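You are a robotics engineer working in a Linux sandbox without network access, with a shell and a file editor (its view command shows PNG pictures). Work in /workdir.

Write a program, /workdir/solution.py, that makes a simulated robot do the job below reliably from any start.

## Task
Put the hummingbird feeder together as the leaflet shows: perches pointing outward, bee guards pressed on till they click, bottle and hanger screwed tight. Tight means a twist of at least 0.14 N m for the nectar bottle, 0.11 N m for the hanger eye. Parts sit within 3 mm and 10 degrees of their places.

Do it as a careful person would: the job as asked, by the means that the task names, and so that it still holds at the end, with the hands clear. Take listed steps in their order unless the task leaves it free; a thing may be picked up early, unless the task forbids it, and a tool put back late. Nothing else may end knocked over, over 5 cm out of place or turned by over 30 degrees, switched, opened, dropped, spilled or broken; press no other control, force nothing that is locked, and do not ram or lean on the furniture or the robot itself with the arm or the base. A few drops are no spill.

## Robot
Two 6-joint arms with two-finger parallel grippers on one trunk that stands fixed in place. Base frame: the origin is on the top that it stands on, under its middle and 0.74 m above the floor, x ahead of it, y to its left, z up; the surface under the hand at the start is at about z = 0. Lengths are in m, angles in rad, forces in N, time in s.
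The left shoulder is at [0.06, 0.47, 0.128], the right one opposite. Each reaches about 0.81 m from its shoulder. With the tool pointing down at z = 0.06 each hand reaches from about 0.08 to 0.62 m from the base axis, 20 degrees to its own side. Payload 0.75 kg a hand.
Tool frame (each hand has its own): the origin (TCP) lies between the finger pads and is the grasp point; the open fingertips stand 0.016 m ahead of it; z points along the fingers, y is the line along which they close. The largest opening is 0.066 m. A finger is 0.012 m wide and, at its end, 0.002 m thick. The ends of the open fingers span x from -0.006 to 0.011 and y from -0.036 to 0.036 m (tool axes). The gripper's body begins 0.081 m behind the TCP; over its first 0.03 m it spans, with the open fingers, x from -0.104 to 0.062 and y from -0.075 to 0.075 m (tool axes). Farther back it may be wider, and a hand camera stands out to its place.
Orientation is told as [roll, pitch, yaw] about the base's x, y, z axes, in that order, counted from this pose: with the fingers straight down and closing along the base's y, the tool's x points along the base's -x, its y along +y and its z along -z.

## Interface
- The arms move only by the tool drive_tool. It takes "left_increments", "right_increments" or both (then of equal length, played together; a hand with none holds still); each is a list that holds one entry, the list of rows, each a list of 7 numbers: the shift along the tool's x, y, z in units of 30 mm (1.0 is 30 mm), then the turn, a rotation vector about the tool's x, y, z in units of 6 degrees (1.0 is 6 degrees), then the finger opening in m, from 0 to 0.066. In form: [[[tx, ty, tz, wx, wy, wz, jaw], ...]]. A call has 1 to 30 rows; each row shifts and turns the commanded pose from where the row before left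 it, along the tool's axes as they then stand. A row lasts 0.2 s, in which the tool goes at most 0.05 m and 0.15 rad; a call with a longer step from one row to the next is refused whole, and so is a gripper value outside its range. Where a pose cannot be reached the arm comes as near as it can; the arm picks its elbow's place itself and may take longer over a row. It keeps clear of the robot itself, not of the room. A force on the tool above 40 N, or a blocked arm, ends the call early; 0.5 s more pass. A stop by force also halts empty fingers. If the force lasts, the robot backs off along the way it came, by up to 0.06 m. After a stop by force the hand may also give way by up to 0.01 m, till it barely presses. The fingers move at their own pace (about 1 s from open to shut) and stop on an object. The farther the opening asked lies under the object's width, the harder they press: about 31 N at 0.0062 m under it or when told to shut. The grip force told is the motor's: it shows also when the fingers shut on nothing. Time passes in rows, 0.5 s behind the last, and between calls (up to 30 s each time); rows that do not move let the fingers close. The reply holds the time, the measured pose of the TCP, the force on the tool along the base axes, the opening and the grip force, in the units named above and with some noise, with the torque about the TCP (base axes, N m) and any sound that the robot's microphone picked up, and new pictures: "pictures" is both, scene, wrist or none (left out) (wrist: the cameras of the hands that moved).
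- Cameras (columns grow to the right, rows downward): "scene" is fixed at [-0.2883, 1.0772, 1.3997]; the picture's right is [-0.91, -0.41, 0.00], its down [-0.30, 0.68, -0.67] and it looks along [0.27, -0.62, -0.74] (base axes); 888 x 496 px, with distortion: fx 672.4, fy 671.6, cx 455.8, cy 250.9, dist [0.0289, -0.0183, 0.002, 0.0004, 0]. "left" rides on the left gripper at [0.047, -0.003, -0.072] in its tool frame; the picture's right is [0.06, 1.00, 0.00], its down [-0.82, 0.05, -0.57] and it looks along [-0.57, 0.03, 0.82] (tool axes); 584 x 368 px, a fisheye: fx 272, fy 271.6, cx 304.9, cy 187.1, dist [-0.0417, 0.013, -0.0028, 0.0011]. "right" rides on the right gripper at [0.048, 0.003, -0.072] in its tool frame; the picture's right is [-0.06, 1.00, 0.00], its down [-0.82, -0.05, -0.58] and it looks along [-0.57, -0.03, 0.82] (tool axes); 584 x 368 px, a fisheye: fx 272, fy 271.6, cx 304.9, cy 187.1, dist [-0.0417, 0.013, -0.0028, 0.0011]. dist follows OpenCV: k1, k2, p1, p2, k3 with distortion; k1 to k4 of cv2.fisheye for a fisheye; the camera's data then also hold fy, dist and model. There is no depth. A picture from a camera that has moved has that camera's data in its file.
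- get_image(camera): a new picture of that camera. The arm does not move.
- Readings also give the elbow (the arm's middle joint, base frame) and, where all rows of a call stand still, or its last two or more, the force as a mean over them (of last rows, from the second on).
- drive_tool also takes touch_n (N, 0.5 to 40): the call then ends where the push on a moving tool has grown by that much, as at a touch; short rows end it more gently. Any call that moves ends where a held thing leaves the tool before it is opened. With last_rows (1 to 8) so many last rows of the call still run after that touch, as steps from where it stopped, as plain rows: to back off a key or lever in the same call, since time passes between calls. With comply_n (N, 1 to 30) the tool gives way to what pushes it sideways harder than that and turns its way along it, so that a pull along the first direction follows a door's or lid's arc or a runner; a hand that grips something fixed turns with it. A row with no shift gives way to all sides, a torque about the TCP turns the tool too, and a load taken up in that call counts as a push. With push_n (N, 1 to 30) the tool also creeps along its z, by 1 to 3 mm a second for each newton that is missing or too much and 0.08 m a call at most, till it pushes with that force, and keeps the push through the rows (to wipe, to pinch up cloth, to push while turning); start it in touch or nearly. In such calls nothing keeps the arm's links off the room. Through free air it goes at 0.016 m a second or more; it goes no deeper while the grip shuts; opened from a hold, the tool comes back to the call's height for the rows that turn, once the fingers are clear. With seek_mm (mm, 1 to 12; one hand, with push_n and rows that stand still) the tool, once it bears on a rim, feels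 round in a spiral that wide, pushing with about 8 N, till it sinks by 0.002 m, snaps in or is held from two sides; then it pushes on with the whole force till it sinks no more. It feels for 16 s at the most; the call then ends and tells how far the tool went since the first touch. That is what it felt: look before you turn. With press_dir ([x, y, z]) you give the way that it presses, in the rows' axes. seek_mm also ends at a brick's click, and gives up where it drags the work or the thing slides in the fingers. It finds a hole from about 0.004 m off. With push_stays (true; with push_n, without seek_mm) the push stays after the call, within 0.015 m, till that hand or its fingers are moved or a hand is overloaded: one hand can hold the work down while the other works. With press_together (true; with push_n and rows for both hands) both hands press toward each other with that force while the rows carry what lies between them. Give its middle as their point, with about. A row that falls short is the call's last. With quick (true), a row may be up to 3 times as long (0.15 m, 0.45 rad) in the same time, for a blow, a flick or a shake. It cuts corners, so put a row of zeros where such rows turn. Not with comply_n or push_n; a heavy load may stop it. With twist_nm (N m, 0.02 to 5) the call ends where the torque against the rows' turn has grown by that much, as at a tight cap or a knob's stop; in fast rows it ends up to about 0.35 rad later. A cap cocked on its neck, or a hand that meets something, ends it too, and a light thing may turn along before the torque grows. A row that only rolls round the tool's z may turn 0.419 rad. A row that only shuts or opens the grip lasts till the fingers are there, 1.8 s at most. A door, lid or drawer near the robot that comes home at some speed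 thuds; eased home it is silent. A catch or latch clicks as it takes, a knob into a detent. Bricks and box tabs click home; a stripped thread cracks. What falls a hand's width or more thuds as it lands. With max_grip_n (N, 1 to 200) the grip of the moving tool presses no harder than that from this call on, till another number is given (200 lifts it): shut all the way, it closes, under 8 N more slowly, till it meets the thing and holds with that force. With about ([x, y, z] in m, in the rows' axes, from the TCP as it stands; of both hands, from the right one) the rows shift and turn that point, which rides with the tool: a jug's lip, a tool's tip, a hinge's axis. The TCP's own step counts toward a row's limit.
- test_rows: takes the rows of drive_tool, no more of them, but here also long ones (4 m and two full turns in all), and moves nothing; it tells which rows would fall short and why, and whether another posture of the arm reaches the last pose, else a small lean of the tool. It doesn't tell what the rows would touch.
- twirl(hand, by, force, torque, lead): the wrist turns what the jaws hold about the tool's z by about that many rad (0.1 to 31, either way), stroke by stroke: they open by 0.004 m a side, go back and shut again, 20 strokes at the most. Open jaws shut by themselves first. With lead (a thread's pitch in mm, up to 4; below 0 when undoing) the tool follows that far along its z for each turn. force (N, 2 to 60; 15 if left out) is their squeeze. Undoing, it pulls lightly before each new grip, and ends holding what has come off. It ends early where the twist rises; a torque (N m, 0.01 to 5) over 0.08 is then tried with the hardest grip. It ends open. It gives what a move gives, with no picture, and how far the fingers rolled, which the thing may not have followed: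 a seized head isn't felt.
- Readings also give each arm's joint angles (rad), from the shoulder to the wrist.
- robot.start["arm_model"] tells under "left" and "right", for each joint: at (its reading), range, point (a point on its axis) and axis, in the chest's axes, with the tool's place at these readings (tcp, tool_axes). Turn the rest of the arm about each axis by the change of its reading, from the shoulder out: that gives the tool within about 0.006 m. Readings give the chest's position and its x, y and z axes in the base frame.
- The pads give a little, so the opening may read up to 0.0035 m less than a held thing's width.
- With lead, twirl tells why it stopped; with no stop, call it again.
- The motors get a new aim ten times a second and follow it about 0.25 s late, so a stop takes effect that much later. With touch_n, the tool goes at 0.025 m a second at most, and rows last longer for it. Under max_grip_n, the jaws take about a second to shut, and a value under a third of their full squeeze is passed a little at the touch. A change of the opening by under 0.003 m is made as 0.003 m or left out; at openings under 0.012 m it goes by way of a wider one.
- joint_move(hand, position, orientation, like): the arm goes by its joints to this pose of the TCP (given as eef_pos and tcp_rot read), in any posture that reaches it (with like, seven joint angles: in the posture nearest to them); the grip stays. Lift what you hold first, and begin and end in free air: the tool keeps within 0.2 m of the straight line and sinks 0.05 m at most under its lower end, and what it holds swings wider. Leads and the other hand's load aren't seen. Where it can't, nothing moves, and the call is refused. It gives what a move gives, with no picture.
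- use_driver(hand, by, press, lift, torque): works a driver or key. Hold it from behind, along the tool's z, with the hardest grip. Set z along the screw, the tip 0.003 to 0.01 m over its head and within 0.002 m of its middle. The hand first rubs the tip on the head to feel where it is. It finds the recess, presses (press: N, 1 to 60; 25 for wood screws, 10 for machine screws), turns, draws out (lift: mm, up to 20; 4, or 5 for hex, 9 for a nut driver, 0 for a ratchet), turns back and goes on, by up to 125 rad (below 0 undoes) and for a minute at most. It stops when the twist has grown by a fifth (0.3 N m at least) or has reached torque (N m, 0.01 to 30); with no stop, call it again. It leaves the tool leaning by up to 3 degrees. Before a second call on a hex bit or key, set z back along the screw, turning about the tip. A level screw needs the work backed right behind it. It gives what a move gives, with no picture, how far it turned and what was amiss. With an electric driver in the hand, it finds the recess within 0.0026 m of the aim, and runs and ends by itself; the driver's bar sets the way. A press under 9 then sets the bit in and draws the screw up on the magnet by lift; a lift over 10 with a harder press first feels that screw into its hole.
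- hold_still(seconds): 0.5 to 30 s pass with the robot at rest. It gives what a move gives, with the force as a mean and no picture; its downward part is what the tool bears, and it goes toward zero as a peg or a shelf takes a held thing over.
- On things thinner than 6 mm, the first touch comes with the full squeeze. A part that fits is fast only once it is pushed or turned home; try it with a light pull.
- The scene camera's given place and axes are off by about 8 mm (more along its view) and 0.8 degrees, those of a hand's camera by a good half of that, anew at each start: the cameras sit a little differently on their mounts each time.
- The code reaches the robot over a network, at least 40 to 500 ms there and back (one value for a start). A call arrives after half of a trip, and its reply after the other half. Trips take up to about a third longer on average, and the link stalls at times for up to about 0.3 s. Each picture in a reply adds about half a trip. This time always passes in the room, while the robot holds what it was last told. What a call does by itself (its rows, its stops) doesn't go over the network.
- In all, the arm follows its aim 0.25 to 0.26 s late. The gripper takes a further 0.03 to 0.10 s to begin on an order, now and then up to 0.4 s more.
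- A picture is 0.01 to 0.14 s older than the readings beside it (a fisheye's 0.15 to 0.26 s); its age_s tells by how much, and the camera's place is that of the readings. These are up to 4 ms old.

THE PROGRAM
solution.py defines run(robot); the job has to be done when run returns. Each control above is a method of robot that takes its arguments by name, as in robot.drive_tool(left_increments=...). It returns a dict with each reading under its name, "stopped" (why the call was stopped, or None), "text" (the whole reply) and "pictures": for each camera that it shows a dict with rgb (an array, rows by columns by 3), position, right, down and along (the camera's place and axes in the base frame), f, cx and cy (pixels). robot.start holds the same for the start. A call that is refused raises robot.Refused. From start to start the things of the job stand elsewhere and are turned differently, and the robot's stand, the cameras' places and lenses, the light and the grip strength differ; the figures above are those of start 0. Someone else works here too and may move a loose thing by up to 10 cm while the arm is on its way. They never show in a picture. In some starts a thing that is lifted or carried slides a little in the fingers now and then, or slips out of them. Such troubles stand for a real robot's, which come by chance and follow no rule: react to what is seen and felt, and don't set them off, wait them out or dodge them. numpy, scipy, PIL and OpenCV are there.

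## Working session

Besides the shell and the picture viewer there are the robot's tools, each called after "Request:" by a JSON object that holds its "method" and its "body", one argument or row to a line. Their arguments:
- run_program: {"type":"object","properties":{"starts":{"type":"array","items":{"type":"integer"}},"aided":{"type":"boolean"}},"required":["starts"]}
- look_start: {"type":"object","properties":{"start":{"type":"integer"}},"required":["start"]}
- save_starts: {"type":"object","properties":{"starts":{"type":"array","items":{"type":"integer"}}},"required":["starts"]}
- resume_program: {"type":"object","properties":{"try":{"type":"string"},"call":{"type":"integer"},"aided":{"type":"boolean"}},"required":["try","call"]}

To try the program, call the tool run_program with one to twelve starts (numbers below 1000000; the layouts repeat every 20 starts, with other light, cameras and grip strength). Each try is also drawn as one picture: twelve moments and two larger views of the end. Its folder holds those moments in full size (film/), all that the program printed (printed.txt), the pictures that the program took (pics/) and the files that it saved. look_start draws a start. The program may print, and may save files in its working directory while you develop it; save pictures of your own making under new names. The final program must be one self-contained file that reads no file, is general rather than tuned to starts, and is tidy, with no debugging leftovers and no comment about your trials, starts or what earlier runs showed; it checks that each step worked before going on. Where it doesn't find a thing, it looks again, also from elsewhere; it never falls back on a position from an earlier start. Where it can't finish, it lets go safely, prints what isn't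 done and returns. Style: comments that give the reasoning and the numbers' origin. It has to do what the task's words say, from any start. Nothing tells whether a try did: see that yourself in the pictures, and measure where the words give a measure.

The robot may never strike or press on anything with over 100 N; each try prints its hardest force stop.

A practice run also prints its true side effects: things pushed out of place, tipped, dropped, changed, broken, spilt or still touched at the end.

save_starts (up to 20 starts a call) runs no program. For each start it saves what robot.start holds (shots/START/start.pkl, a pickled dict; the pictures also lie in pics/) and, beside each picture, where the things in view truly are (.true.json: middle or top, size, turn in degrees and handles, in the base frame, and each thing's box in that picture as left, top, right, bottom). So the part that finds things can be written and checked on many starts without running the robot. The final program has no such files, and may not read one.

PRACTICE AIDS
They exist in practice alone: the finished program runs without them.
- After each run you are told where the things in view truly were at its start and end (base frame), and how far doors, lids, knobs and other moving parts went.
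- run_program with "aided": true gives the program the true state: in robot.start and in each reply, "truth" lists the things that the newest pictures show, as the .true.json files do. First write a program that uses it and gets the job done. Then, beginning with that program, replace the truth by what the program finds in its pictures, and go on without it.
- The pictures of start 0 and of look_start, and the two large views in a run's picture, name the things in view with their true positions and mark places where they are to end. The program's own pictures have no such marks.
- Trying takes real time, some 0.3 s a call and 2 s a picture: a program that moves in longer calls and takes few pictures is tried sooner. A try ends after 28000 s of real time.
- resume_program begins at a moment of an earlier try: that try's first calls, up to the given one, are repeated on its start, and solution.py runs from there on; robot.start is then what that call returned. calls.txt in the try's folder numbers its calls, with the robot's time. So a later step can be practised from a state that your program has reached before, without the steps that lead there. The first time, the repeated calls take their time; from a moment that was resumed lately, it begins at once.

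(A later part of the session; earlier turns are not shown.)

```bash
cd /workdir && cut -c1-170 runs/018_start1/log.txt | awk 'NR<=400' | grep -v "^search" | head -260
```

```text
  see basin share 0.98 0.83 n 155 tries 1 z -0.3 tilt [-1. -2.] d [-0.6 -0.1 -0.6] 1
hover nectar bottle right cost 4.4 q [0.59 0.42 1.7  0.4  1.68 0.51] True 2
  at grip share 0.86 off [ 2.441 -0.464 -0.54 ] lag [0.769 0.318 0.15 ] z 0.7 3
  at grip share 0.92 off [ 1.057 -0.664  0.95 ] lag [ 1.031  0.567 -0.282] z 0.5 4
  grip 0.0543 26.1
  held share 0.90 1.00 n 215 d [ 0.633  0.136 -0.561] [-0.2  0.6 -0. ] 5
  held share 0.86 0.67 n 207 d [ 0.393 -0.06  -0.251] [-0.4  0.3 -0.5] 6
  see basin share 1.00 0.00 n 13 tries 1 z -0.6 tilt [1. 0.] d [ 0.6  0.6 -0.4] 7
  line up [ 0.051  2.681 22.77 ]
  held share 0.82 1.00 n 197 d [ 0.143  0.093 -0.059] [-0.   0.1  0.3] 8
  see basin share 0.79 0.00 n 19 tries 1 z -0.8 tilt [-1. -1.] d [-0.4  0.7 -0.6] 9
  line up [-0.193  0.595  9.173]
  held share 0.81 1.00 n 194 d [-0.053 -0.051  0.011] [-0.3 -0.1 -0.5] 10
  see basin share 0.90 0.00 n 18 tries 1 z -0.8 tilt [1. 0.] d [ 0.8  0.3 -0.6] 11
  line up [ 0.657 -0.438  9.086]
  held share 0.79 1.00 n 189 d [ 0.048  0.055 -0.005] [-0.   0.1  0.1] 12
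  see basin share 0.89 0.00 n 17 tries 1 z -0.3 tilt [0. 0.] d [ 0.8  0.9 -0. ] 13
  line up [-0.408 -0.906 10.661]
  held share 0.83 1.00 n 199 d [-0.016  0.004 -0.   ] [-0.1 -0.  -0.1] 14
  see basin share 0.90 0.00 n 18 tries 2 z -0.8 tilt [-1. -2.] d [ 0.7  0.1 -0.6] 15
  line up [-0.498 -0.31   9.632]
  down [-0.192  0.022  2.215] [2.0, 2.3, 3.4]
  down [-0.177  0.045  0.853] [-1.2, -0.8, 3.4]
SAVED stand_bottle at call 465
  see nectar bottle share 0.93 0.50 n 174 tries 1 z 39.4 tilt [-0. 16.] d [-1.9  1.  -1.2] 16
  regrip 0.056 32.2 [ -0.043   0.59  133.259]
    roll -2.31 z 172.9 tq 0.04 lag -1 (206 -22 122 -18) (206 -22 23 -41)
    roll -1.89 z 172.0 tq 0.10 lag 11 (206 -22 121 -42) (206 -22 23 -41)
    roll -1.47 z 172.0 tq 0.15 lag 9 (206 -22 121 -66) (206 -22 23 -41)
    roll -1.05 z 172.0 tq 0.10 lag 6 (206 -22 121 -90) (206 -22 23 -41)
    roll -0.63 z 171.1 tq 0.15 lag -0 (206 -22 121 -115) (206 -22 23 -41)
    roll -0.21 z 171.1 tq 0.14 lag 3 (206 -22 120 -138) (206 -22 23 -41)
    roll 0.21 z 170.6 tq 0.09 lag 10 (205 -22 120 -162) (205 -22 23 -41)
    roll 0.63 z 170.6 tq 0.08 lag -0 (205 -23 120 173) (205 -22 23 -41)
    roll 1.05 z 170.6 tq 0.06 lag 5 (205 -23 120 149) (205 -23 23 -41)
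    roll 1.47 z 169.4 tq 0.13 lag 3 (205 -23 119 125) (205 -23 23 -41)
    roll 1.89 z 169.3 tq 0.13 lag 2 (205 -23 119 101) (205 -23 23 -41)
    roll 2.31 z 169.0 tq 0.14 lag 5 (205 -22 119 77) (205 -23 23 -41)
    roll 2.73 z 168.4 tq 0.10 lag 2 (205 -22 118 53) (205 -22 23 -41)
    roll 2.80 z 169.0 tq 0.11 lag 6 (205 -22 118 49) (205 -22 23 -41)
  see nectar bottle share 0.93 0.54 n 179 tries 1 z 35.5 tilt [12. 15.] d [ 0.6 -0.4 -0.3] 17
  regrip 0.0563 32.1 [  1.293   0.115 132.09 ]
    roll -2.29 z 166.9 tq 0.10 lag 5 (205 -23 118 26) (205 -23 23 -40)
    roll -1.87 z 166.4 tq 0.12 lag 10 (205 -23 118 2) (205 -23 23 -40)
    roll -1.45 z 166.4 tq 0.12 lag 9 (205 -24 118 -22) (205 -23 23 -40)
    roll -1.03 z 166.4 tq 0.12 lag 7 (205 -24 117 -46) (205 -24 23 -40)
    roll -0.61 z 166.4 tq 0.10 lag 2 (205 -24 117 -71) (205 -24 23 -40)
    roll -0.19 z 165.5 tq 0.09 lag 5 (205 -25 117 -94) (205 -25 23 -40)
    roll 0.23 z 164.9 tq 0.12 lag 5 (205 -25 117 -119) (205 -25 23 -40)
    roll 0.65 z 164.6 tq 0.10 lag 8 (205 -25 116 -143) (205 -25 23 -40)
    roll 1.07 z 164.9 tq 0.11 lag 5 (204 -25 116 -167) (204 -25 23 -40)
    roll 1.49 z 164.0 tq 0.11 lag 1 (204 -25 116 169) (204 -25 23 -40)
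    roll 1.91 z 164.2 tq 0.09 lag 4 (204 -25 115 145) (204 -25 23 -40)
    roll 2.33 z 163.4 tq 0.10 lag 3 (204 -24 115 121) (204 -24 23 -41)
    roll 2.75 z 163.3 tq 0.13 lag 3 (204 -23 115 97) (204 -23 23 -41)
  see nectar bottle share 0.93 0.63 n 183 tries 1 z 33.0 tilt [16. -1.] d [1.3 1.  1.8] 18
  regrip 0.056 32.2 [  0.728  -0.405 132.746]
    roll -2.33 z 165.1 tq 0.10 lag 6 (203 -23 115 74) (203 -23 23 -41)
    roll -1.91 z 165.1 tq 0.09 lag 11 (203 -23 114 50) (203 -23 23 -41)
    roll -1.49 z 164.8 tq 0.19 lag 3 (203 -23 114 26) (203 -23 23 -41)
    roll -1.07 z 164.8 tq 0.50 lag 18 (203 -24 114 2) (203 -24 23 -44)
    roll -1.06 z 164.8 tq 0.57 lag 18 (202 -24 114 2) (202 -24 23 -45)
    roll -1.05 z 164.8 tq 0.58 lag 18 (202 -24 114 1) (202 -24 23 -45)
  see basin share 0.87 0.72 n 93 tries 1 z 0.1 tilt [-4. -3.] d [-5.1 -3.6  0.4] 19
  see nectar bottle share 0.97 0.66 n 148 tries 1 z 31.8 tilt [5. 1.] d [ 4.8  2.1 -0.5] 20
bottle at [ 0.261  1.135 31.746]
SAVED tighten_bottle at call 567
hover ant moat right cost 0.1 q [ 0.71  0.39  1.56 -0.    1.19 -1.12] True 21
  at grip share 0.89 off [-0.325  0.243  0.16 ] lag [ 0.707 -0.044 -0.375] z 1.5 22
  grip 0.0532 32.3
  held share 0.85 0.88 n 135 d [-0.554 -0.322 -0.151] [ 0.2 -0.   0.2] 23
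  held share 0.86 0.96 n 135 d [-0.029  0.013  0.069] [-0.  -0.1 -0.2] 24
  see nectar bottle share 0.78 0.86 n 67 tries 8 z 32.7 tilt [3. 1.] d [-1.   0.8  0.9] 25
  line up [-10.576  23.002  47.284]
  held share 0.84 0.96 n 133 d [ 0.007  0.004 -0.012] [-0.   0.1 -0. ] 26
  line up [-0.289  0.513 36.811]
  held share 0.85 0.95 n 134 d [ 0.003  0.001 -0.006] [ 0.  0. -0.] 27
  line up [ 0.373 -0.181 35.685]
  down [ 0.436  0.014 27.044] [3.9, 12.6, 3.5]
  down [-0.659  1.034 -1.014] [2.2, 7.4, 1.9]
  see basin share 0.96 0.72 n 76 tries 1 z 0.7 tilt [-0. -1.] d [-0.3  0.7  0.7] 28
  seated share 0.99 0.96 [ 0.588  0.237 -1.754] [-0.7  0.1 -1.3] 29
SAVED add_moat at call 594
hover hanger eye right cost 6.5 q [ 0.53  0.42  1.73 -0.79  1.13 -1.18] True 30
  at grip share 0.90 off [ 0.151 -0.141 -0.399] lag [ 0.054 -0.05  -0.019] z 2.5 31
  grip 0.0322 32.6
  held share 0.94 0.24 n 118 d [-0.287 -0.196  0.076] [-0.2  0.3  1. ] 32
  held share 0.90 0.06 n 103 d [ 0.009  0.024 -0.024] [-0.1  0.5  0.1] 33
  put [1.277 1.189 3.035]
  left at True [0.961 0.883 2.337] 34
hover hanger eye right cost 0.3 q [ 0.2   0.41  1.55 -0.    1.19  0.19] True 35
  at grip share 0.93 off [-0.199  0.659 -2.534] lag [ 0.293 -0.661 -1.615] z 1.9 36
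  at grip share 0.92 off [-0.044 -0.577 -0.516] lag [-0.133  0.234 -0.198] z 2.2 37
  grip 0.0196 32.5
  held share 0.91 0.67 n 87 d [ 0.354 -0.446  0.413] [0.  0.8 0.2] 38
  held share 0.84 0.70 n 80 d [-0.061 -0.014  0.098] [-0.1  0.2 -0. ] 39
  see ant moat share 0.94 0.94 n 80 tries 1 z 161.2 tilt [-2. -9.] d [ 0.   0.9 -2.2] 40
  line up [ 3.273  7.015 18.242]
  held share 0.90 0.81 n 84 d [ 1.08   0.176 -1.103] [-0.1 -2.1  0.3] 41
  see ant moat share 0.89 0.93 n 67 tries 1 z 161.1 tilt [-3. -9.] d [ 0.2 -0.1 -0.2] 42
  line up [-0.826  0.985  8.322]
  held share 0.87 0.73 n 82 d [ 0.025 -0.028 -0.098] [ 0.1 -0.1 -0. ] 43
  see ant moat share 0.91 0.91 n 81 tries 1 z 161.3 tilt [-3. -9.] d [-1.   0.1  0.3] 44
  line up [-1.071  1.01   6.189]
  held share 0.88 0.68 n 81 d [ 0.158  0.051 -0.217] [-0.1 -0.1  0.2] 45
  see ant moat share 0.90 0.94 n 83 tries 1 z 161.7 tilt [-3. -9.] d [ 1.  -0.3  0.3] 46
  line up [-0.046 -0.468  6.752]
  down 2 [-0.437  0.445  1.274] [2.8, 11.8, 3.4]
  down 0 [0.138 0.745 0.685] [2.1, 10.2, 3.2]
  down -2 [ 0.042  0.402 -1.505] [2.6, 11.2, 4.8]
  down -4 [ 0.095  0.583 -1.111] [3.1, 11.7, 4.9]
SAVED eyeon at call 649
    roll -2.14 z 208.9 tq 0.12 lag 5 (202 -24 214 -162) (202 -24 23 -45)
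    roll -1.72 z 208.9 tq 0.06 lag 7 (202 -25 214 174) (202 -24 23 -45)
    roll -1.30 z 208.0 tq 0.12 lag 7 (202 -25 214 150) (202 -25 23 -45)
    roll -0.88 z 208.0 tq 0.05 lag 8 (202 -25 213 126) (202 -25 23 -45)
    roll -0.46 z 208.0 tq 0.11 lag 9 (202 -25 213 102) (202 -25 23 -45)
    roll -0.04 z 208.0 tq 0.12 lag 7 (202 -25 213 78) (202 -25 23 -45)
    roll 0.38 z 208.0 tq 0.09 lag 10 (202 -26 213 54) (202 -25 23 -45)
    roll 0.80 z 208.0 tq 0.06 lag 4 (202 -26 213 30) (202 -25 23 -45)
    roll 1.22 z 207.7 tq 0.08 lag 7 (202 -26 213 6) (202 -25 23 -45)
    roll 1.64 z 207.7 tq 0.15 lag 11 (202 -26 213 -18) (202 -25 23 -45)
    roll 2.06 z 207.7 tq 0.12 lag 9 (202 -26 213 -42) (202 -25 23 -45)
    roll 2.48 z 207.7 tq 0.12 lag 8 (202 -25 213 -66) (202 -25 23 -45)
    roll 2.80 z 207.7 tq 0.10 lag 12 (202 -26 213 -84) (202 -25 23 -45)
  see hanger eye share 0.83 0.70 n 87 tries 1 z 190.4 tilt [-1.  3.] d [ 0.8 -0.2  0.8] 47
  regrip 0.0193 33.0 [ 1.373 -1.077 19.395]
    roll 0.02 z 209.8 tq 0.08 lag 9 (200 -27 213 -108) (200 -26 23 -46)
    roll 0.44 z 209.8 tq 0.10 lag 6 (200 -27 213 -132) (200 -26 23 -46)
    roll 0.86 z 209.8 tq 0.07 lag 6 (200 -26 213 -156) (200 -26 23 -46)
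    roll 1.28 z 210.4 tq 0.11 lag 10 (200 -26 213 -180) (200 -26 23 -46)
    roll 1.70 z 209.8 tq 0.12 lag 6 (200 -26 213 156) (200 -26 23 -46)
    roll 2.12 z 209.5 tq 0.11 lag 9 (200 -26 212 132) (200 -26 23 -46)
    roll 2.54 z 209.4 tq 0.05 lag 10 (200 -26 212 108) (200 -26 23 -46)
    roll 2.80 z 209.4 tq 0.10 lag 5 (200 -26 212 93) (200 -26 23 -46)
  see hanger eye share 0.85 0.74 n 88 tries 1 z 189.8 tilt [ 2. -2.] d [ 1.2  0.4 -0.2] 48
  regrip 0.0193 33.6 [ 0.469 -0.298 20.072]
    roll 0.07 z 209.2 tq 0.11 lag -0 (200 -25 212 69) (200 -25 23 -46)
    roll 0.49 z 209.5 tq 0.10 lag 1 (200 -26 212 45) (200 -26 23 -46)
    roll 0.91 z 209.5 tq 0.11 lag 4 (200 -26 212 21) (200 -26 23 -46)
    roll 1.33 z 209.5 tq 0.11 lag 8 (200 -26 212 -3) (200 -26 23 -46)
    roll 1.75 z 209.5 tq 0.13 lag 8 (200 -26 212 -27) (200 -26 23 -46)
    roll 2.17 z 209.5 tq 0.15 lag 7 (200 -26 212 -51) (200 -26 23 -46)
    roll 2.59 z 209.5 tq 0.09 lag 5 (200 -26 212 -75) (200 -26 23 -46)
    roll 2.80 z 209.5 tq 0.08 lag 10 (200 -26 212 -87) (200 -26 23 -46)
  see hanger eye share 0.83 0.76 n 86 tries 1 z 189.4 tilt [2. 3.] d [-0.   0.9 -0.1] 49
  regrip 0.0193 33.0 [ 0.473 -0.301 19.573]
    roll 0.06 z 207.9 tq 0.07 lag 3 (199 -27 212 -111) (200 -27 23 -46)
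    roll 0.48 z 207.9 tq 0.13 lag 11 (199 -27 212 -135) (200 -27 23 -46)
    roll 0.90 z 208.2 tq 0.06 lag 5 (199 -27 212 -159) (199 -27 23 -46)
    roll 1.32 z 208.2 tq 0.11 lag 8 (199 -27 212 177) (199 -27 23 -46)
    roll 1.74 z 207.6 tq 0.13 lag 6 (199 -27 212 153) (199 -27 23 -46)
    roll 2.16 z 208.0 tq 0.11 lag 2 (200 -27 211 129) (199 -27 23 -46)
    roll 2.58 z 207.7 tq 0.13 lag 8 (200 -27 211 105) (199 -27 23 -46)
    roll 2.80 z 207.7 tq 0.12 lag 3 (200 -27 211 92) (199 -27 23 -46)
  see hanger eye share 0.89 0.68 n 93 tries 1 z 188.6 tilt [ 3. -1.] d [0.5 0.4 0.5] 50
  regrip 0.019 33.6 [ 1.222 -1.036 19.689]
    roll 0.10 z 208.5 tq 0.12 lag 4 (199 -28 211 68) (199 -28 23 -46)
    roll 0.52 z 208.5 tq 0.11 lag 0 (199 -29 211 44) (199 -29 23 -47)
    roll 0.94 z 208.5 tq 0.15 lag -1 (199 -29 211 20) (199 -29 23 -47)
    roll 1.36 z 208.5 tq 0.15 lag 4 (199 -28 211 -4) (199 -29 23 -47)
    roll 1.78 z 208.5 tq 0.13 lag 3 (199 -28 211 -28) (199 -29 23 -47)
    roll 2.20 z 208.5 tq 0.12 lag 4 (199 -28 211 -52) (199 -29 23 -47)
    roll 2.62 z 208.5 tq 0.11 lag 7 (199 -28 211 -76) (199 -29 23 -47)
    roll 2.80 z 207.9 tq 0.10 lag 6 (199 -28 211 -86) (199 -28 23 -47)
  see hanger eye share 0.79 0.80 n 85 tries 1 z 188.5 tilt [-0.  5.] d [ 1.3 -0.2  0.2] 51
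  regrip 0.0193 33.4 [ 1.608 -0.99  19.515]
    roll 0.05 z 207.4 tq 0.09 lag -0 (198 -28 211 -110) (198 -28 23 -47)
    roll 0.47 z 207.4 tq 0.11 lag -3 (198 -28 211 -134) (198 -28 23 -47)
    roll 0.89 z 207.6 tq 0.10 lag 4 (198 -28 211 -158) (198 -28 23 -47)
    roll 1.31 z 207.9 tq 0.11 lag 3 (198 -28 211 178) (198 -28 23 -47)
    roll 1.73 z 207.3 tq 0.11 lag 1 (198 -28 211 154) (198 -28 23 -47)
    roll 2.15 z 207.3 tq 0.14 lag 2 (198 -28 210 130) (198 -28 23 -47)
    roll 2.57 z 207.3 tq 0.11 lag 1 (199 -28 210 106) (198 -28 23 -47)
    roll 2.80 z 207.3 tq 0.11 lag 3 (199 -28 210 93) (198 -28 23 -47)
  see hanger eye share 0.81 0.72 n 86 tries 1 z 187.9 tilt [-2. -4.] d [ 1.4 -0.   0.1] 52
  regrip 0.0185 25.9 [ 1.762 -1.971 21.109]
    roll 0.07 z 208.8 tq 0.13 lag 3 (197 -28 210 68) (197 -28 23 -47)
    roll 0.49 z 208.8 tq 0.12 lag 4 (197 -28 210 44) (197 -28 23 -47)
    roll 0.91 z 208.8 tq 0.15 lag 0 (197 -28 210 20) (197 -28 23 -47)
    roll 1.33 z 208.8 tq 0.11 lag 6 (197 -28 210 -4) (197 -28 23 -47)
    roll 1.75 z 208.8 tq 0.10 lag 4 (197 -28 210 -28) (197 -28 23 -47)
    roll 2.17 z 208.8 tq 0.10 lag 6 (197 -28 210 -52) (197 -28 23 -47)
    roll 2.59 z 208.7 tq 0.13 lag 6 (197 -28 210 -76) (197 -28 23 -47)
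    roll 2.80 z 208.1 tq 0.11 lag 5 (197 -28 210 -88) (197 -28 23 -47)
  see hanger eye share 0.79 0.74 n 83 tries 1 z 187.1 tilt [-1.  4.] d [ 2.4 -0.3  0.1] 53
  regrip 0.019 33.3 [ 1.074 -0.634 20.028]
    roll 0.08 z 206.6 tq 0.08 lag -2 (197 -28 210 -112) (197 -28 23 -47)
    roll 0.50 z 206.6 tq 0.10 lag 4 (197 -29 210 -135) (197 -29 23 -47)
    roll 0.92 z 206.6 tq 0.10 lag 4 (197 -29 210 -160) (197 -29 23 -47)
    roll 1.34 z 206.6 tq 0.08 lag 5 (197 -29 210 176) (197 -29 23 -47)
    roll 1.76 z 206.6 tq 0.08 lag 6 (197 -29 210 152) (197 -29 23 -47)
    roll 2.18 z 206.6 tq 0.06 lag 7 (197 -29 210 129) (197 -29 23 -47)
    roll 2.60 z 207.0 tq 0.10 lag 5 (197 -29 209 104) (197 -29 23 -47)
    roll 2.80 z 206.4 tq 0.12 lag 3 (197 -29 209 93) (197 -29 23 -47)
  see hanger eye share 0.82 0.74 n 84 tries 1 z 186.6 tilt [ 0. -1.] d [0.4 0.3 0.2] 54
  regrip 0.019 33.0 [ 1.002 -2.134 20.161]
    roll 0.07 z 206.3 tq 0.10 lag 2 (195 -29 209 69) (195 -29 23 -47)
    roll 0.49 z 206.3 tq 0.12 lag 3 (195 -29 209 45) (195 -29 23 -47)
    roll 0.91 z 206.3 tq 0.09 lag 9 (195 -29 209 21) (195 -29 23 -47)
    roll 1.33 z 206.3 tq 0.07 lag 8 (195 -29 209 -3) (195 -29 23 -47)
    roll 1.75 z 206.3 tq 0.08 lag 11 (195 -29 209 -27) (195 -29 23 -47)
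    roll 2.17 z 206.0 tq 0.10 lag 5 (195 -29 209 -51) (195 -29 23 -47)
    roll 2.59 z 205.7 tq 0.11 lag 5 (195 -29 209 -75) (195 -29 23 -47)
    roll 2.80 z 206.6 tq 0.08 lag 5 (195 -29 209 -87) (195 -29 23 -47)
  see hanger eye share 0.79 0.72 n 85 tries 1 z 186.5 tilt [-5. -1.] d [2.2 0.8 0. ] 55
  regrip 0.0193 33.3 [ 0.214 -0.616 19.304]
    roll 0.08 z 205.7 tq 0.10 lag 2 (195 -29 209 -111) (195 -29 23 -47)
    roll 0.50 z 205.1 tq 0.09 lag -1 (195 -29 209 -135) (195 -29 23 -47)
    roll 0.92 z 205.1 tq 0.06 lag 6 (195 -29 209 -159) (195 -29 23 -47)
    roll 1.34 z 205.1 tq 0.07 lag 8 (195 -29 209 177) (195 -29 23 -47)
    roll 1.76 z 206.0 tq 0.09 lag 6 (195 -29 209 153) (195 -29 23 -47)
    roll 2.18 z 206.0 tq 0.12 lag 2 (195 -29 208 129) (195 -29 23 -47)
    roll 2.60 z 205.4 tq 0.06 lag 8 (195 -29 208 105) (195 -29 23 -47)
    roll 2.80 z 205.4 tq 0.09 lag 8 (195 -30 208 93) (195 -29 23 -47)
  see hanger eye share 0.86 0.78 n 89 tries 1 z 185.9 tilt [ 1. -4.] d [ 1.5  0.  -0.2] 56
  regrip 0.0188 32.6 [ 1.443 -1.388 20.349]
    roll 0.07 z 206.6 tq 0.11 lag 7 (194 -30 208 70) (194 -30 23 -47)
    roll 0.49 z 206.3 tq 0.13 lag 12 (194 -30 208 46) (194 -30 23 -47)
    roll 0.91 z 206.3 tq 0.11 lag 13 (194 -30 208 22) (194 -30 23 -47)
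    roll 1.33 z 206.3 tq 0.14 lag 5 (194 -30 208 -2) (194 -30 23 -47)
    roll 1.75 z 205.7 tq 0.13 lag 8 (194 -30 208 -26) (194 -30 23 -47)
    roll 2.17 z 205.7 tq 0.10 lag 9 (194 -30 208 -50) (194 -30 23 -47)
    roll 2.59 z 205.7 tq 0.10 lag 5 (194 -30 208 -74) (194 -30 23 -47)
    roll 2.80 z 205.3 tq 0.11 lag 6 (194 -30 208 -87) (194 -30 23 -47)
  see hanger eye share 0.86 0.77 n 89 tries 1 z 184.8 tilt [ 1. -1.] d [ 1.1 -0.1 -0.1] 57
  regrip 0.0196 32.5 [ 0.602 -0.659 18.731]
    roll 0.06 z 204.2 tq 0.09 lag 3 (193 -30 208 -110) (193 -30 23 -47)
    roll 0.48 z 204.2 tq 0.13 lag 8 (193 -31 208 -134) (193 -30 23 -47)
    roll 0.90 z 203.6 tq 0.28 lag 9 (192 -31 208 -157) (192 -31 23 -50)
    roll 0.95 z 203.8 tq 0.25 lag 10 (192 -31 208 -158) (192 -31 23 -50)
    roll 1.00 z 203.8 tq 0.23 lag 8 (192 -31 208 -158) (192 -31 23 -50)
    roll 1.05 z 203.8 tq 0.17 lag 7 (192 -31 208 -158) (192 -31 23 -50)
    roll 1.47 z 202.2 tq 0.32 lag 12 (192 -31 208 -164) (192 -31 23 -51)
    roll 1.48 z 202.2 tq 0.32 lag 13 (192 -31 208 -164) (192 -31 23 -51)
    roll 1.50 z 202.2 tq 0.30 lag 15 (192 -31 208 -165) (192 -31 23 -51)
    roll 1.55 z 201.5 tq 0.34 lag 14 (192 -31 208 -167) (192 -31 23 -51)
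    roll 1.56 z 201.5 tq 0.37 lag 9 (192 -31 208 -167) (192 -31 23 -51)
    roll 1.57 z 202.4 tq 0.34 lag 14 (192 -31 208 -168) (192 -31 23 -51)
  see ant moat share 0.62 0.36 n 66 tries 8 z 153.3 tilt [ 2. -3.] d [-7.3 -7.4 -8.3] 58
  see hanger eye share 0.17 0.50 n 11 tries 8 z 174.6 tilt [ 0. -2.] d [ 6.3  1.6 -0.6] 59
TROUBLE the hanger eye is not where it was [1078.6, 2157.1]
SAVED trouble999 at call 999
TROUBLE a hanger eye is not to be found [2280.7, 2290.1]
SAVED trouble1029 at call 1029
SAVED fail at call 1029
```

View /workdir/runs/018_start1/film.png

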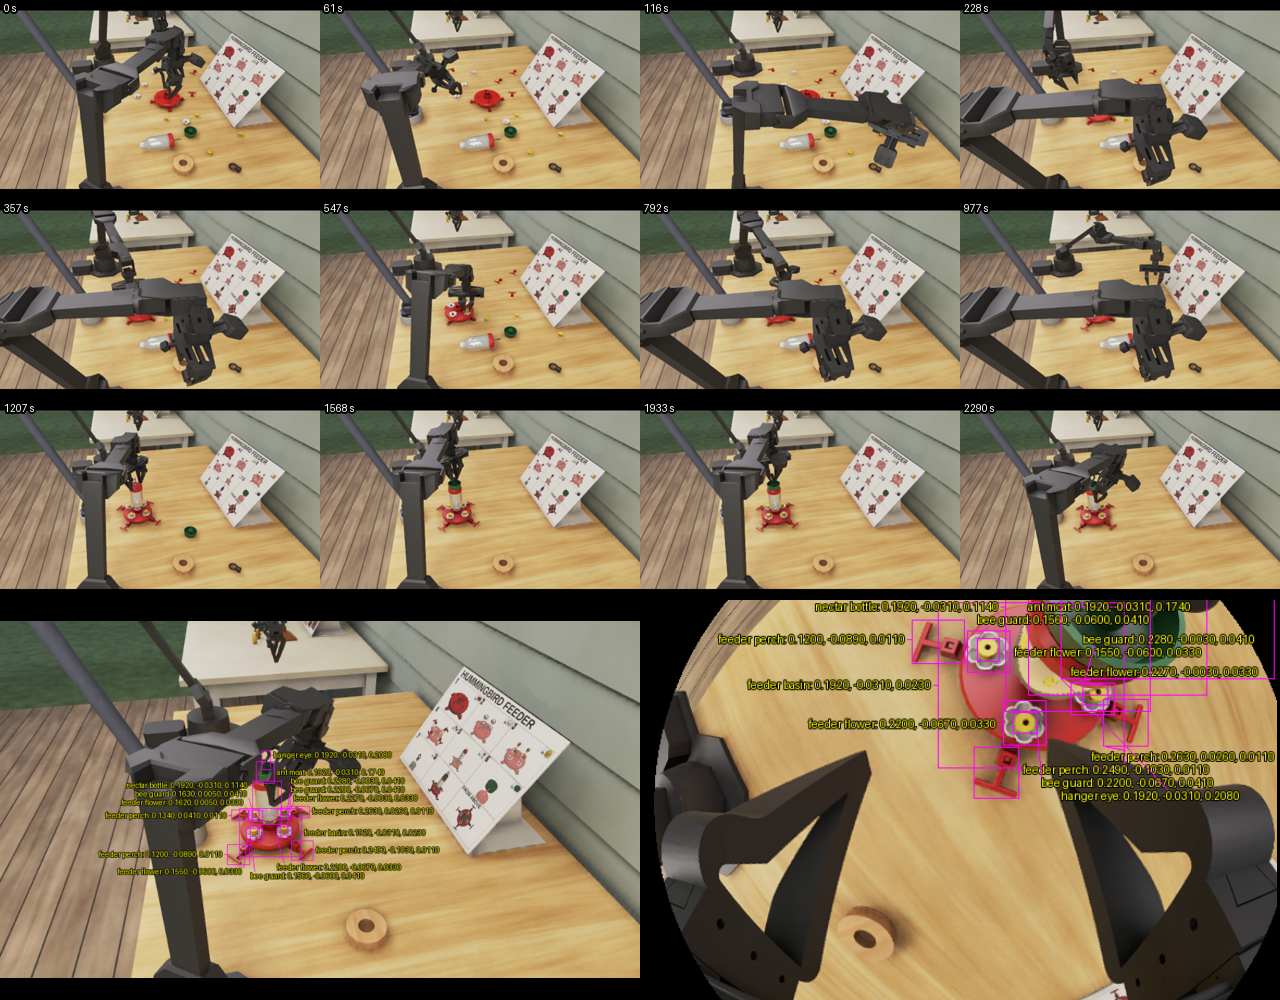

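```bash
cd /workdir; grep -c . runs/018_start1/calls.txt; grep -i -o "heard[^.]*" runs/018_start1/calls.txt runs/018_start1/log.txt | sort | uniq -c | head; cat dev/log.py; cat src/40_models.py src/55_view.py
```

```text
1038


import pickle, os, time
np.set_printoptions(precision=3, suppress=True, linewidth=220)
LOG = open("log.txt", "a") if os.getcwd() != "/workdir" else None
CALLS = [0]
def log(*a, end="\n"):
    print(*a, end=end, file=LOG, flush=True)
def extra_text(reply):
    keys = ("time_s", "left_", "right_", "chest", "left joints", "right joints")
    return " | ".join(l for l in reply["text"].split("\n") if not l.startswith(keys))[:400]
def count_call(arm, control):
    CALLS[0] += 1
    t = extra_text(arm.reply)
    if t and "picture" not in t[:12]: log("   text:", t)
def snap(name, view, fits=()):
    pic = view.picture; M = np.array([[-2, 0, 584 * 2], [0, -2, 368 * 2]], float)
    im = cv2.warpAffine(pic.rgb.clip(0, 255).astype(np.uint8), M, (584 * 2, 368 * 2), flags=cv2.INTER_CUBIC)
    for f in fits:
        if hasattr(f, "line"):
            for p, g in zip(f.line["pixels"] @ M[:, :2].T + M[:, 2], f.good):
                cv2.circle(im, (int(p[0] * 16), int(p[1] * 16)), 11, (0, 255, 0) if g else (0, 80, 255), -1, cv2.LINE_AA, 4)
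    SNAPS[0] += 1; LAST[:] = [view]
    os.makedirs("snaps", exist_ok=True)
    cv2.imwrite(f"snaps/{SNAPS[0]:03d}_{name.replace(' ', '')}.jpg", im[..., ::-1], [1, 88])
    return SNAPS[0]
SNAPS = [0]
LAST = []
def tr(arm, name):
    return " ".join("(%.0f %.0f %.0f %.0f)" % (*np.array(t["centre"]) * 1e3, t["yaw"]) for t in arm.reply.get("truth", []) if name in t["name"])


# ---------------------------------------------------------------------------
# The parts. Their sizes, in mm, were measured by fitting these shapes to
# close pictures. Each part's origin is the middle of its underside as it
# sits in the feeder, with z upward; a perch points along its x.
# ---------------------------------------------------------------------------

SPOKES = [turn("z", k * np.pi / 2) for k in range(4)]
PORT, PORT_TOP = 46 * MM, 40 * MM
PEG, PEG_TOP = 79 * MM, 17.2 * MM
COLLAR_TOP = 46 * MM
CAP_TOP, STUD_TOP = 130 * MM, 163.7 * MM       # on the bottle, from its mouth


def basin_solids():
    solids = [lathe([(0, 0), (53, 0), (57, 3), (60, 7), (63, 11), (65.7, 15), (66.6, 19), (66.4, 22.5),
                     (65.2, 25.5), (63.9, 28), (19.45, 28), (19.45, 46), (16.55, 46), (16.55, 24.7),
                     (0, 24.7)], 64, red)]
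    for spoke in SPOKES:
        solids += [
            lathe([(5.5, 28.01), (4.55, 28.01), (4.55, 38.8), (3, 40), (1.85, 40), (1.85, 28), (0, 28)],
                  16, red, spoke @ shift(PORT)),
            lathe([(3.9, 4.51), (2.9, 4.51), (2.9, 15.1), (1.9, 17.2), (0, 17.2)], 4, red, spoke @ shift(PEG)),
            lathe([(0, 0), (1, 0), (1, 4.5), (0, 4.5)], 4, red, spoke @ shift(63.9 * MM), (23.9, 7.8))]
    return solids


def flower_solids():
    angle = np.arange(48) * np.pi / 24
    off = wrap(angle, np.pi / 3)

    def ring(tip, notch, z):
        """Six round petals with these radii at their tips and between them."""
        middle = (tip ** 2 - notch ** 2) / (2 * tip - np.sqrt(3) * notch)
        radius = middle * np.cos(off) + np.sqrt((tip - middle) ** 2 - (middle * np.sin(off)) ** 2)
        return np.c_[radius * np.cos(angle), radius * np.sin(angle), np.full(48, z)] * MM

    return [skin(np.array([ring(*size) for size in (
        (5.05, 5.05, 0), (15.8, 12.6, 0), (17.3, 14.1, 10.2), (16.3, 12.5, 10.2),
        (7.4, 7.4, 5.2), (5.05, 5.05, 5.2), (5.05, 5.05, 0))]), white)]


def perch_solids():
    return [lathe([(3.3, 0), (7, 0), (7, 12.5), (3.3, 12.5), (3.3, 0)], 4, red),
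            lathe([(0, 5), (3.1, 5), (3.1, 30), (0, 30)], 12, red, shift(z=2.7 * MM) @ turn("y", np.pi / 2)),
            lathe([(0, -20.85), (1.9, -20.85), (3.05, -19.7), (3.05, 19.7), (1.9, 20.85), (0, 20.85)],
                  12, red, shift(30.05 * MM, 0, 2.7 * MM) @ turn("x", np.pi / 2))]


def bottle_solids():
    return [lathe([(0, 112), (28.3, 112), (28.4, 126.3), (24.6, 130), (0, 130)], 48, red),
            lathe([(0, 130), (2.8, 130), (2.8, 163.7), (0, 163.7)], 12, any_colour),
            lathe([(0, 0), (13.2, 0), (13.2, 17.2), (16.8, 23.2), (21.5, 29.2), (24, 35.2), (25.7, 43.2),
                   (25.7, 112), (0, 112)], 36, white)]


def eye_solids():
    angle = np.arange(13) * np.pi / 6
    return [lathe([(0, 8), (4.2, 8), (4.2, 0), (10.55, 0), (7.7, 14.8), (0, 14.8)], 32, black),
            lathe(np.c_[13.05 + 3.05 * np.cos(angle), 3.05 * np.sin(angle)], 36, black,
                  shift(z=26.6 * MM) @ turn("x", np.pi / 2))]


class Grips:
    """Ways to hold a part: the tool's pose in the part's frame, the width
    between the fingers there, and a cost for the second-best ways."""

    def __init__(self, centred=False):
        """centred: the part is to lie on the hand's roll axis, for screwing."""
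        self.tool, self.width, self.cost = np.zeros((0, 4, 4)), np.zeros(0), np.zeros(0)
        self.pinch = FINGERTIP * [0.25 if centred else 1, 1, 1]
        self.within = np.array([0.8 if centred else 1.8, 2.5, 1.8]) * MM

    def add(self, height, width, yaws, tilts, depth=2.5, cost=0.0):
        """Fingers across the part's z axis at that height, their ends depth
        past it; the hand leans by each of the tilts (degrees) from above."""
        tool = [shift(z=height * MM) @ turn("z", yaw * DEG) @ turn("y", tilt * DEG) @ DOWN
                @ frame(p=[0, 0, depth * MM] - self.pinch) for yaw in yaws for tilt in tilts]
        self.tool = np.r_[self.tool, tool]
        self.width = np.r_[self.width, np.full(len(tool), width * MM)]
        self.cost = np.r_[self.cost, np.full(len(tool), cost)]
        return self


class Kind:
    """One sort of part. hull lists upright cylinders (x, y, radius, bottom,
    top) that enclose it, period is the turn about z after which it looks the
    same (0: any), and rests are the poses in which it can lie on the table,
    the usual one first."""

    def __init__(self, name, count, solids, hull, period, grips=None, rests=(np.eye(4),)):
        self.name, self.count, self.period, self.grips, self.rests = name, count, period, grips, rests
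        self.mesh, self.colour = Mesh(solids), solids[0][3]
        self.close = self       # what of it is fitted from close by
        self.hull = np.array(hull, float) * MM
        self.cloud, self.cloud_solid = self.mesh.scatter(400)
        self.middle = (self.mesh.vertices.min(0) + self.mesh.vertices.max(0)) / 2
        self.radius = norm(self.mesh.vertices - self.middle).max()
        # How far a guess of its pose on the table may be off (base axes). The
        # height is left somewhat free, as the calibration is not perfect.
        round_ = period == 0 and rests[0][2, 2] > 0.9
        self.spread = np.r_[8 * MM, 8 * MM, 2 * MM, 0.008, 0.008, 0.001 if round_ and len(rests) == 1 else 0.3]
        # The share of its outline that a true fit finds at the least.
        self.share = 0.47 if name == "nectar bottle" else 0.57


def lying(height, tilt, spin=0):
    """A rest with the origin at that height (mm) and z tilted toward x (degrees)."""
    return shift(z=height * MM) @ turn("y", tilt * DEG) @ turn("z", spin * DEG)


LEANS = range(-50, 51, 10)
ROUND = range(0, 360, 15)

BASIN = Kind("basin", 1, basin_solids(),
             [(0, 0, 66.6, 0, 25), (0, 0, 64.5, 25, 28), (0, 0, 19.5, 28, 46)]
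             + [(*(spoke[:2, 0] * r), radius, low, high) for spoke in SPOKES
                for r, radius, low, high in ((46, 4.6, 28, 40), (79, 4.1, 4.5, 17.2), (79, 11.5, 0, 4.5))],
             np.pi / 2, Grips().add(41, 38.9, ROUND, LEANS, depth=4))
FLOWER = Kind("flower", 4, flower_solids(), [(0, 0, 17.3, 0, 10.2)], np.pi / 3,
              Grips().add(5, 32, range(0, 360, 60), LEANS).add(6.5, 32, range(0, 360, 60), LEANS, cost=0.3))
GUARD = Kind("bee guard", 4, [lathe([(0, 0), (7.7, 0), (7.55, 15.25), (2.16, 15.25), (2.16, 8), (0, 8)], 32, yellow)],
             [(0, 0, 7.8, 0, 15.3)], 0, Grips().add(11.7, 15.3, ROUND, LEANS, depth=3).add(12.7, 15.3, ROUND, LEANS, cost=0.5))
PERCH = Kind("perch", 4, perch_solids(),
             [(0, 0, 9, 0, 12.7), (13, 0, 4, 0, 6), (21, 0, 4, 0, 6)]
             + [(30, y, 4.5, 0, 6) for y in (-18, -9, 0, 9, 18)],
             2 * np.pi, Grips().add(7, 14, (0, 180), LEANS))
BOTTLE = Kind("nectar bottle", 1, bottle_solids(),
              [(0, 0, 29, 30, 130), (0, 0, 23, 18, 30), (0, 0, 16, 0, 18), (0, 0, 3, 130, 164)], 0,
              Grips().add(88, 55.4, ROUND, range(-65, 66, 5), depth=10), [lying(25.3, 88.5)])
MOAT = Kind("ant moat", 1, [lathe([(3.4, 0), (24.1, 0), (27.4, 20.2), (24.3, 20.2), (22.4, 4.4), (8.1, 4.4),
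                                   (8.1, 24.3), (3.4, 24.3), (3.4, 0)], 48, green)],
            [(0, 0, 27.4, 0, 20.2), (0, 0, 8.1, 20.2, 24.3)], 0, Grips().add(14, 54, ROUND, LEANS))
EYE = Kind("hanger eye", 1, eye_solids(),
           [(0, 0, 10.6, 0, 14.8)] + [(x, 0, 4.5, 14, 40) for x in (-12, -4, 4, 12)], np.pi,
           Grips().add(26.6, 32.2, (90, 270), range(-120, 121, 5), depth=1.5),
           [lying(10.4, 100, 90), np.eye(4)])
BLOCK = Kind("drying block", 1, [lathe([(14, 0), (36, 0), (36, 21), (14, 21), (14, 0)], 48, any_colour)],
             [(0, 0, 36, 0, 21)], 0)
# Glass shows an outline only against the table; elsewhere cap and stud must do.
BOTTLE.close = Kind("cap", 1, bottle_solids()[:2], [], 0)
BY_CAP = Grips(centred=True).add(121, 56.8, ROUND, [0], depth=4)
BY_NUT = Grips(centred=True).add(4, 19.6, (0, 180), [0], depth=0)
KINDS = (BASIN, BOTTLE, MOAT, PERCH, FLOWER, GUARD, EYE, BLOCK)


# ---------------------------------------------------------------------------
# Finding things in a picture.
# ---------------------------------------------------------------------------

# How far a guess may be off before the calibration, when the camera may be
# turned by 6 degrees.
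UNCALIBRATED = np.r_[[20 * MM] * 3, 0.1, 0.1, 0.3]


class View:
    """A picture with the readings that belong to it."""

    def __init__(self, arm, data):
        self.hand, self.calibration = arm.hand, arm.calibration
        self.picture, self.read, self.fingers = Picture(data), arm.read, fingers_mesh(arm.opening)
        self.opening = arm.opening  #D

    @property
    def camera(self):
        return self.calibration.camera(self.hand, self.read)

    @property
    def tool(self):
        return forward(self.hand, self.read + self.calibration.zeros(self.hand))

    def pixels(self, points):
        return self.picture.project(apply(inv(self.camera), points))

    def ground(self, pixels, height):
        """Where the rays through these pixels meet that height."""
        camera = self.camera
        rays = self.picture.rays(pixels) @ camera[:3, :3].T
        return camera[:3, 3] + rays * ((height - camera[2, 3]) / np.minimum(rays[..., 2:], -0.05))

    def covers(self, things):
        """The fingers and these things as meshes in the camera frame."""
        to_camera = inv(self.camera)
        return ([(self.fingers, inv(self.calibration.mount(self.hand)))]
                + [(thing.kind.mesh, to_camera @ thing.pose) for thing in things])

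    def sees(self, points, things=()):
        """Which points are in the picture and not hidden by fingers or things."""
        local = apply(inv(self.camera), points)
        seen = self.picture.inside(self.picture.project(local)) & (local[:, 2] > 0.02)
        for mesh, pose in self.covers(things):
            distance = norm(local[seen])
            seen[seen] = mesh.depth(pose, local[seen] / distance[:, None]) > distance
        return seen

    def fit(self, kind, guess, spread, things=(), axes=None, **options):
        """Refine a pose given in the base frame. spread is told in the frame
        axes, or else along the base's axes and about the thing's middle."""
        axes = frame(p=apply(guess, kind.middle)) if axes is None else axes
        fit = Fit(kind.mesh, self.picture, inv(self.camera) @ guess, spread, self.covers(things),
                  axes=inv(guess) @ axes, **options)
        fit.place = self.camera @ fit.pose
        return fit

    def agreement(self, kind, pixels):
        """Which of the kind's cloud points, seen at these pixels, have its colours."""
        agrees = np.zeros(pixels.shape[:-1], bool)
        for k, colour in enumerate(kind.mesh.colours):
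            own = kind.cloud_solid == k
            agrees[..., own] = self.picture.pick(self.picture.mask(colour), pixels[..., own, :])
        return agrees

    def blobs(self, kind):
        """The boxes (middle, size) of patches that have the kind's colour and
        lie on the wood, unlike those printed on the leaflet."""
        mask = self.picture.mask(shade if kind is BLOCK else kind.colour)
        _, labels, stats, _ = cv2.connectedComponentsWithStats(mask.astype(np.uint8))
        for label, (left, top, width, height, area) in enumerate(stats):
            size = np.array([width, height])
            middle = (left, top) + (size - 1) / 2
            spot = self.ground(middle, 0.01)
            if label == 0 or area < 25 or not (-0.05 < spot[0] < 0.75 and abs(spot[1]) < 0.75):
                continue
            rim = middle + (size / 2 + 4) * [(np.cos(a), np.sin(a)) for a in np.arange(24) * np.pi / 12] * 1.2
            if self.picture.pick(self.picture.mask(wood), rim).mean() > 0.4:
                yield middle, size

    def locate(self, kind, blob, rests, spread, things=()):
        """The best fit of the kind to a blob, or None: each rest is tried at
        every yaw with its box on the blob's, and the best few are refined."""
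        middle, size = blob
        shown = np.array([colour is kind.colour for colour in kind.mesh.colours])[kind.cloud_solid]
        if kind is BLOCK:
            shown = (norm(kind.cloud[:, :2]) < 20 * MM) & (kind.cloud[:, 2] > 17 * MM)
        guesses = []
        for rest in rests:
            height = apply(rest, kind.cloud[shown])[:, 2].mean()
            spot = self.ground(middle, height)
            period = kind.period if abs(rest[2, 2]) > 0.99 else 2 * np.pi
            poses = np.array([on_table(*spot[:2], yaw) @ rest for yaw in np.arange(0, period + 1e-3, 7.5 * DEG)])
            for _ in range(3):
                pixels = self.pixels(kind.cloud @ poses[:, :3, :3].transpose(0, 2, 1) + poses[:, None, :3, 3])
                low, high = pixels[:, shown].min(1), pixels[:, shown].max(1)
                poses[:, :3, 3] += spot - self.ground((low + high) / 2, height)
            off = (np.abs(high - low - size) / (size + 6)).max(1)
            score = np.where(off < 0.3, self.agreement(kind, pixels).mean(1) - off, -1)
            guesses += [poses[k] for k in np.argsort(-score)[:2] if score[k] > 0.3]
        reach = np.clip(size.max() / 8, 3, 10)
        fits = [self.fit(kind, guess, spread, things, reaches=np.geomspace(reach, 2, 5)) for guess in guesses]
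        return max(fits, key=lambda fit: fit.share + fit.inner / 2, default=None)
```

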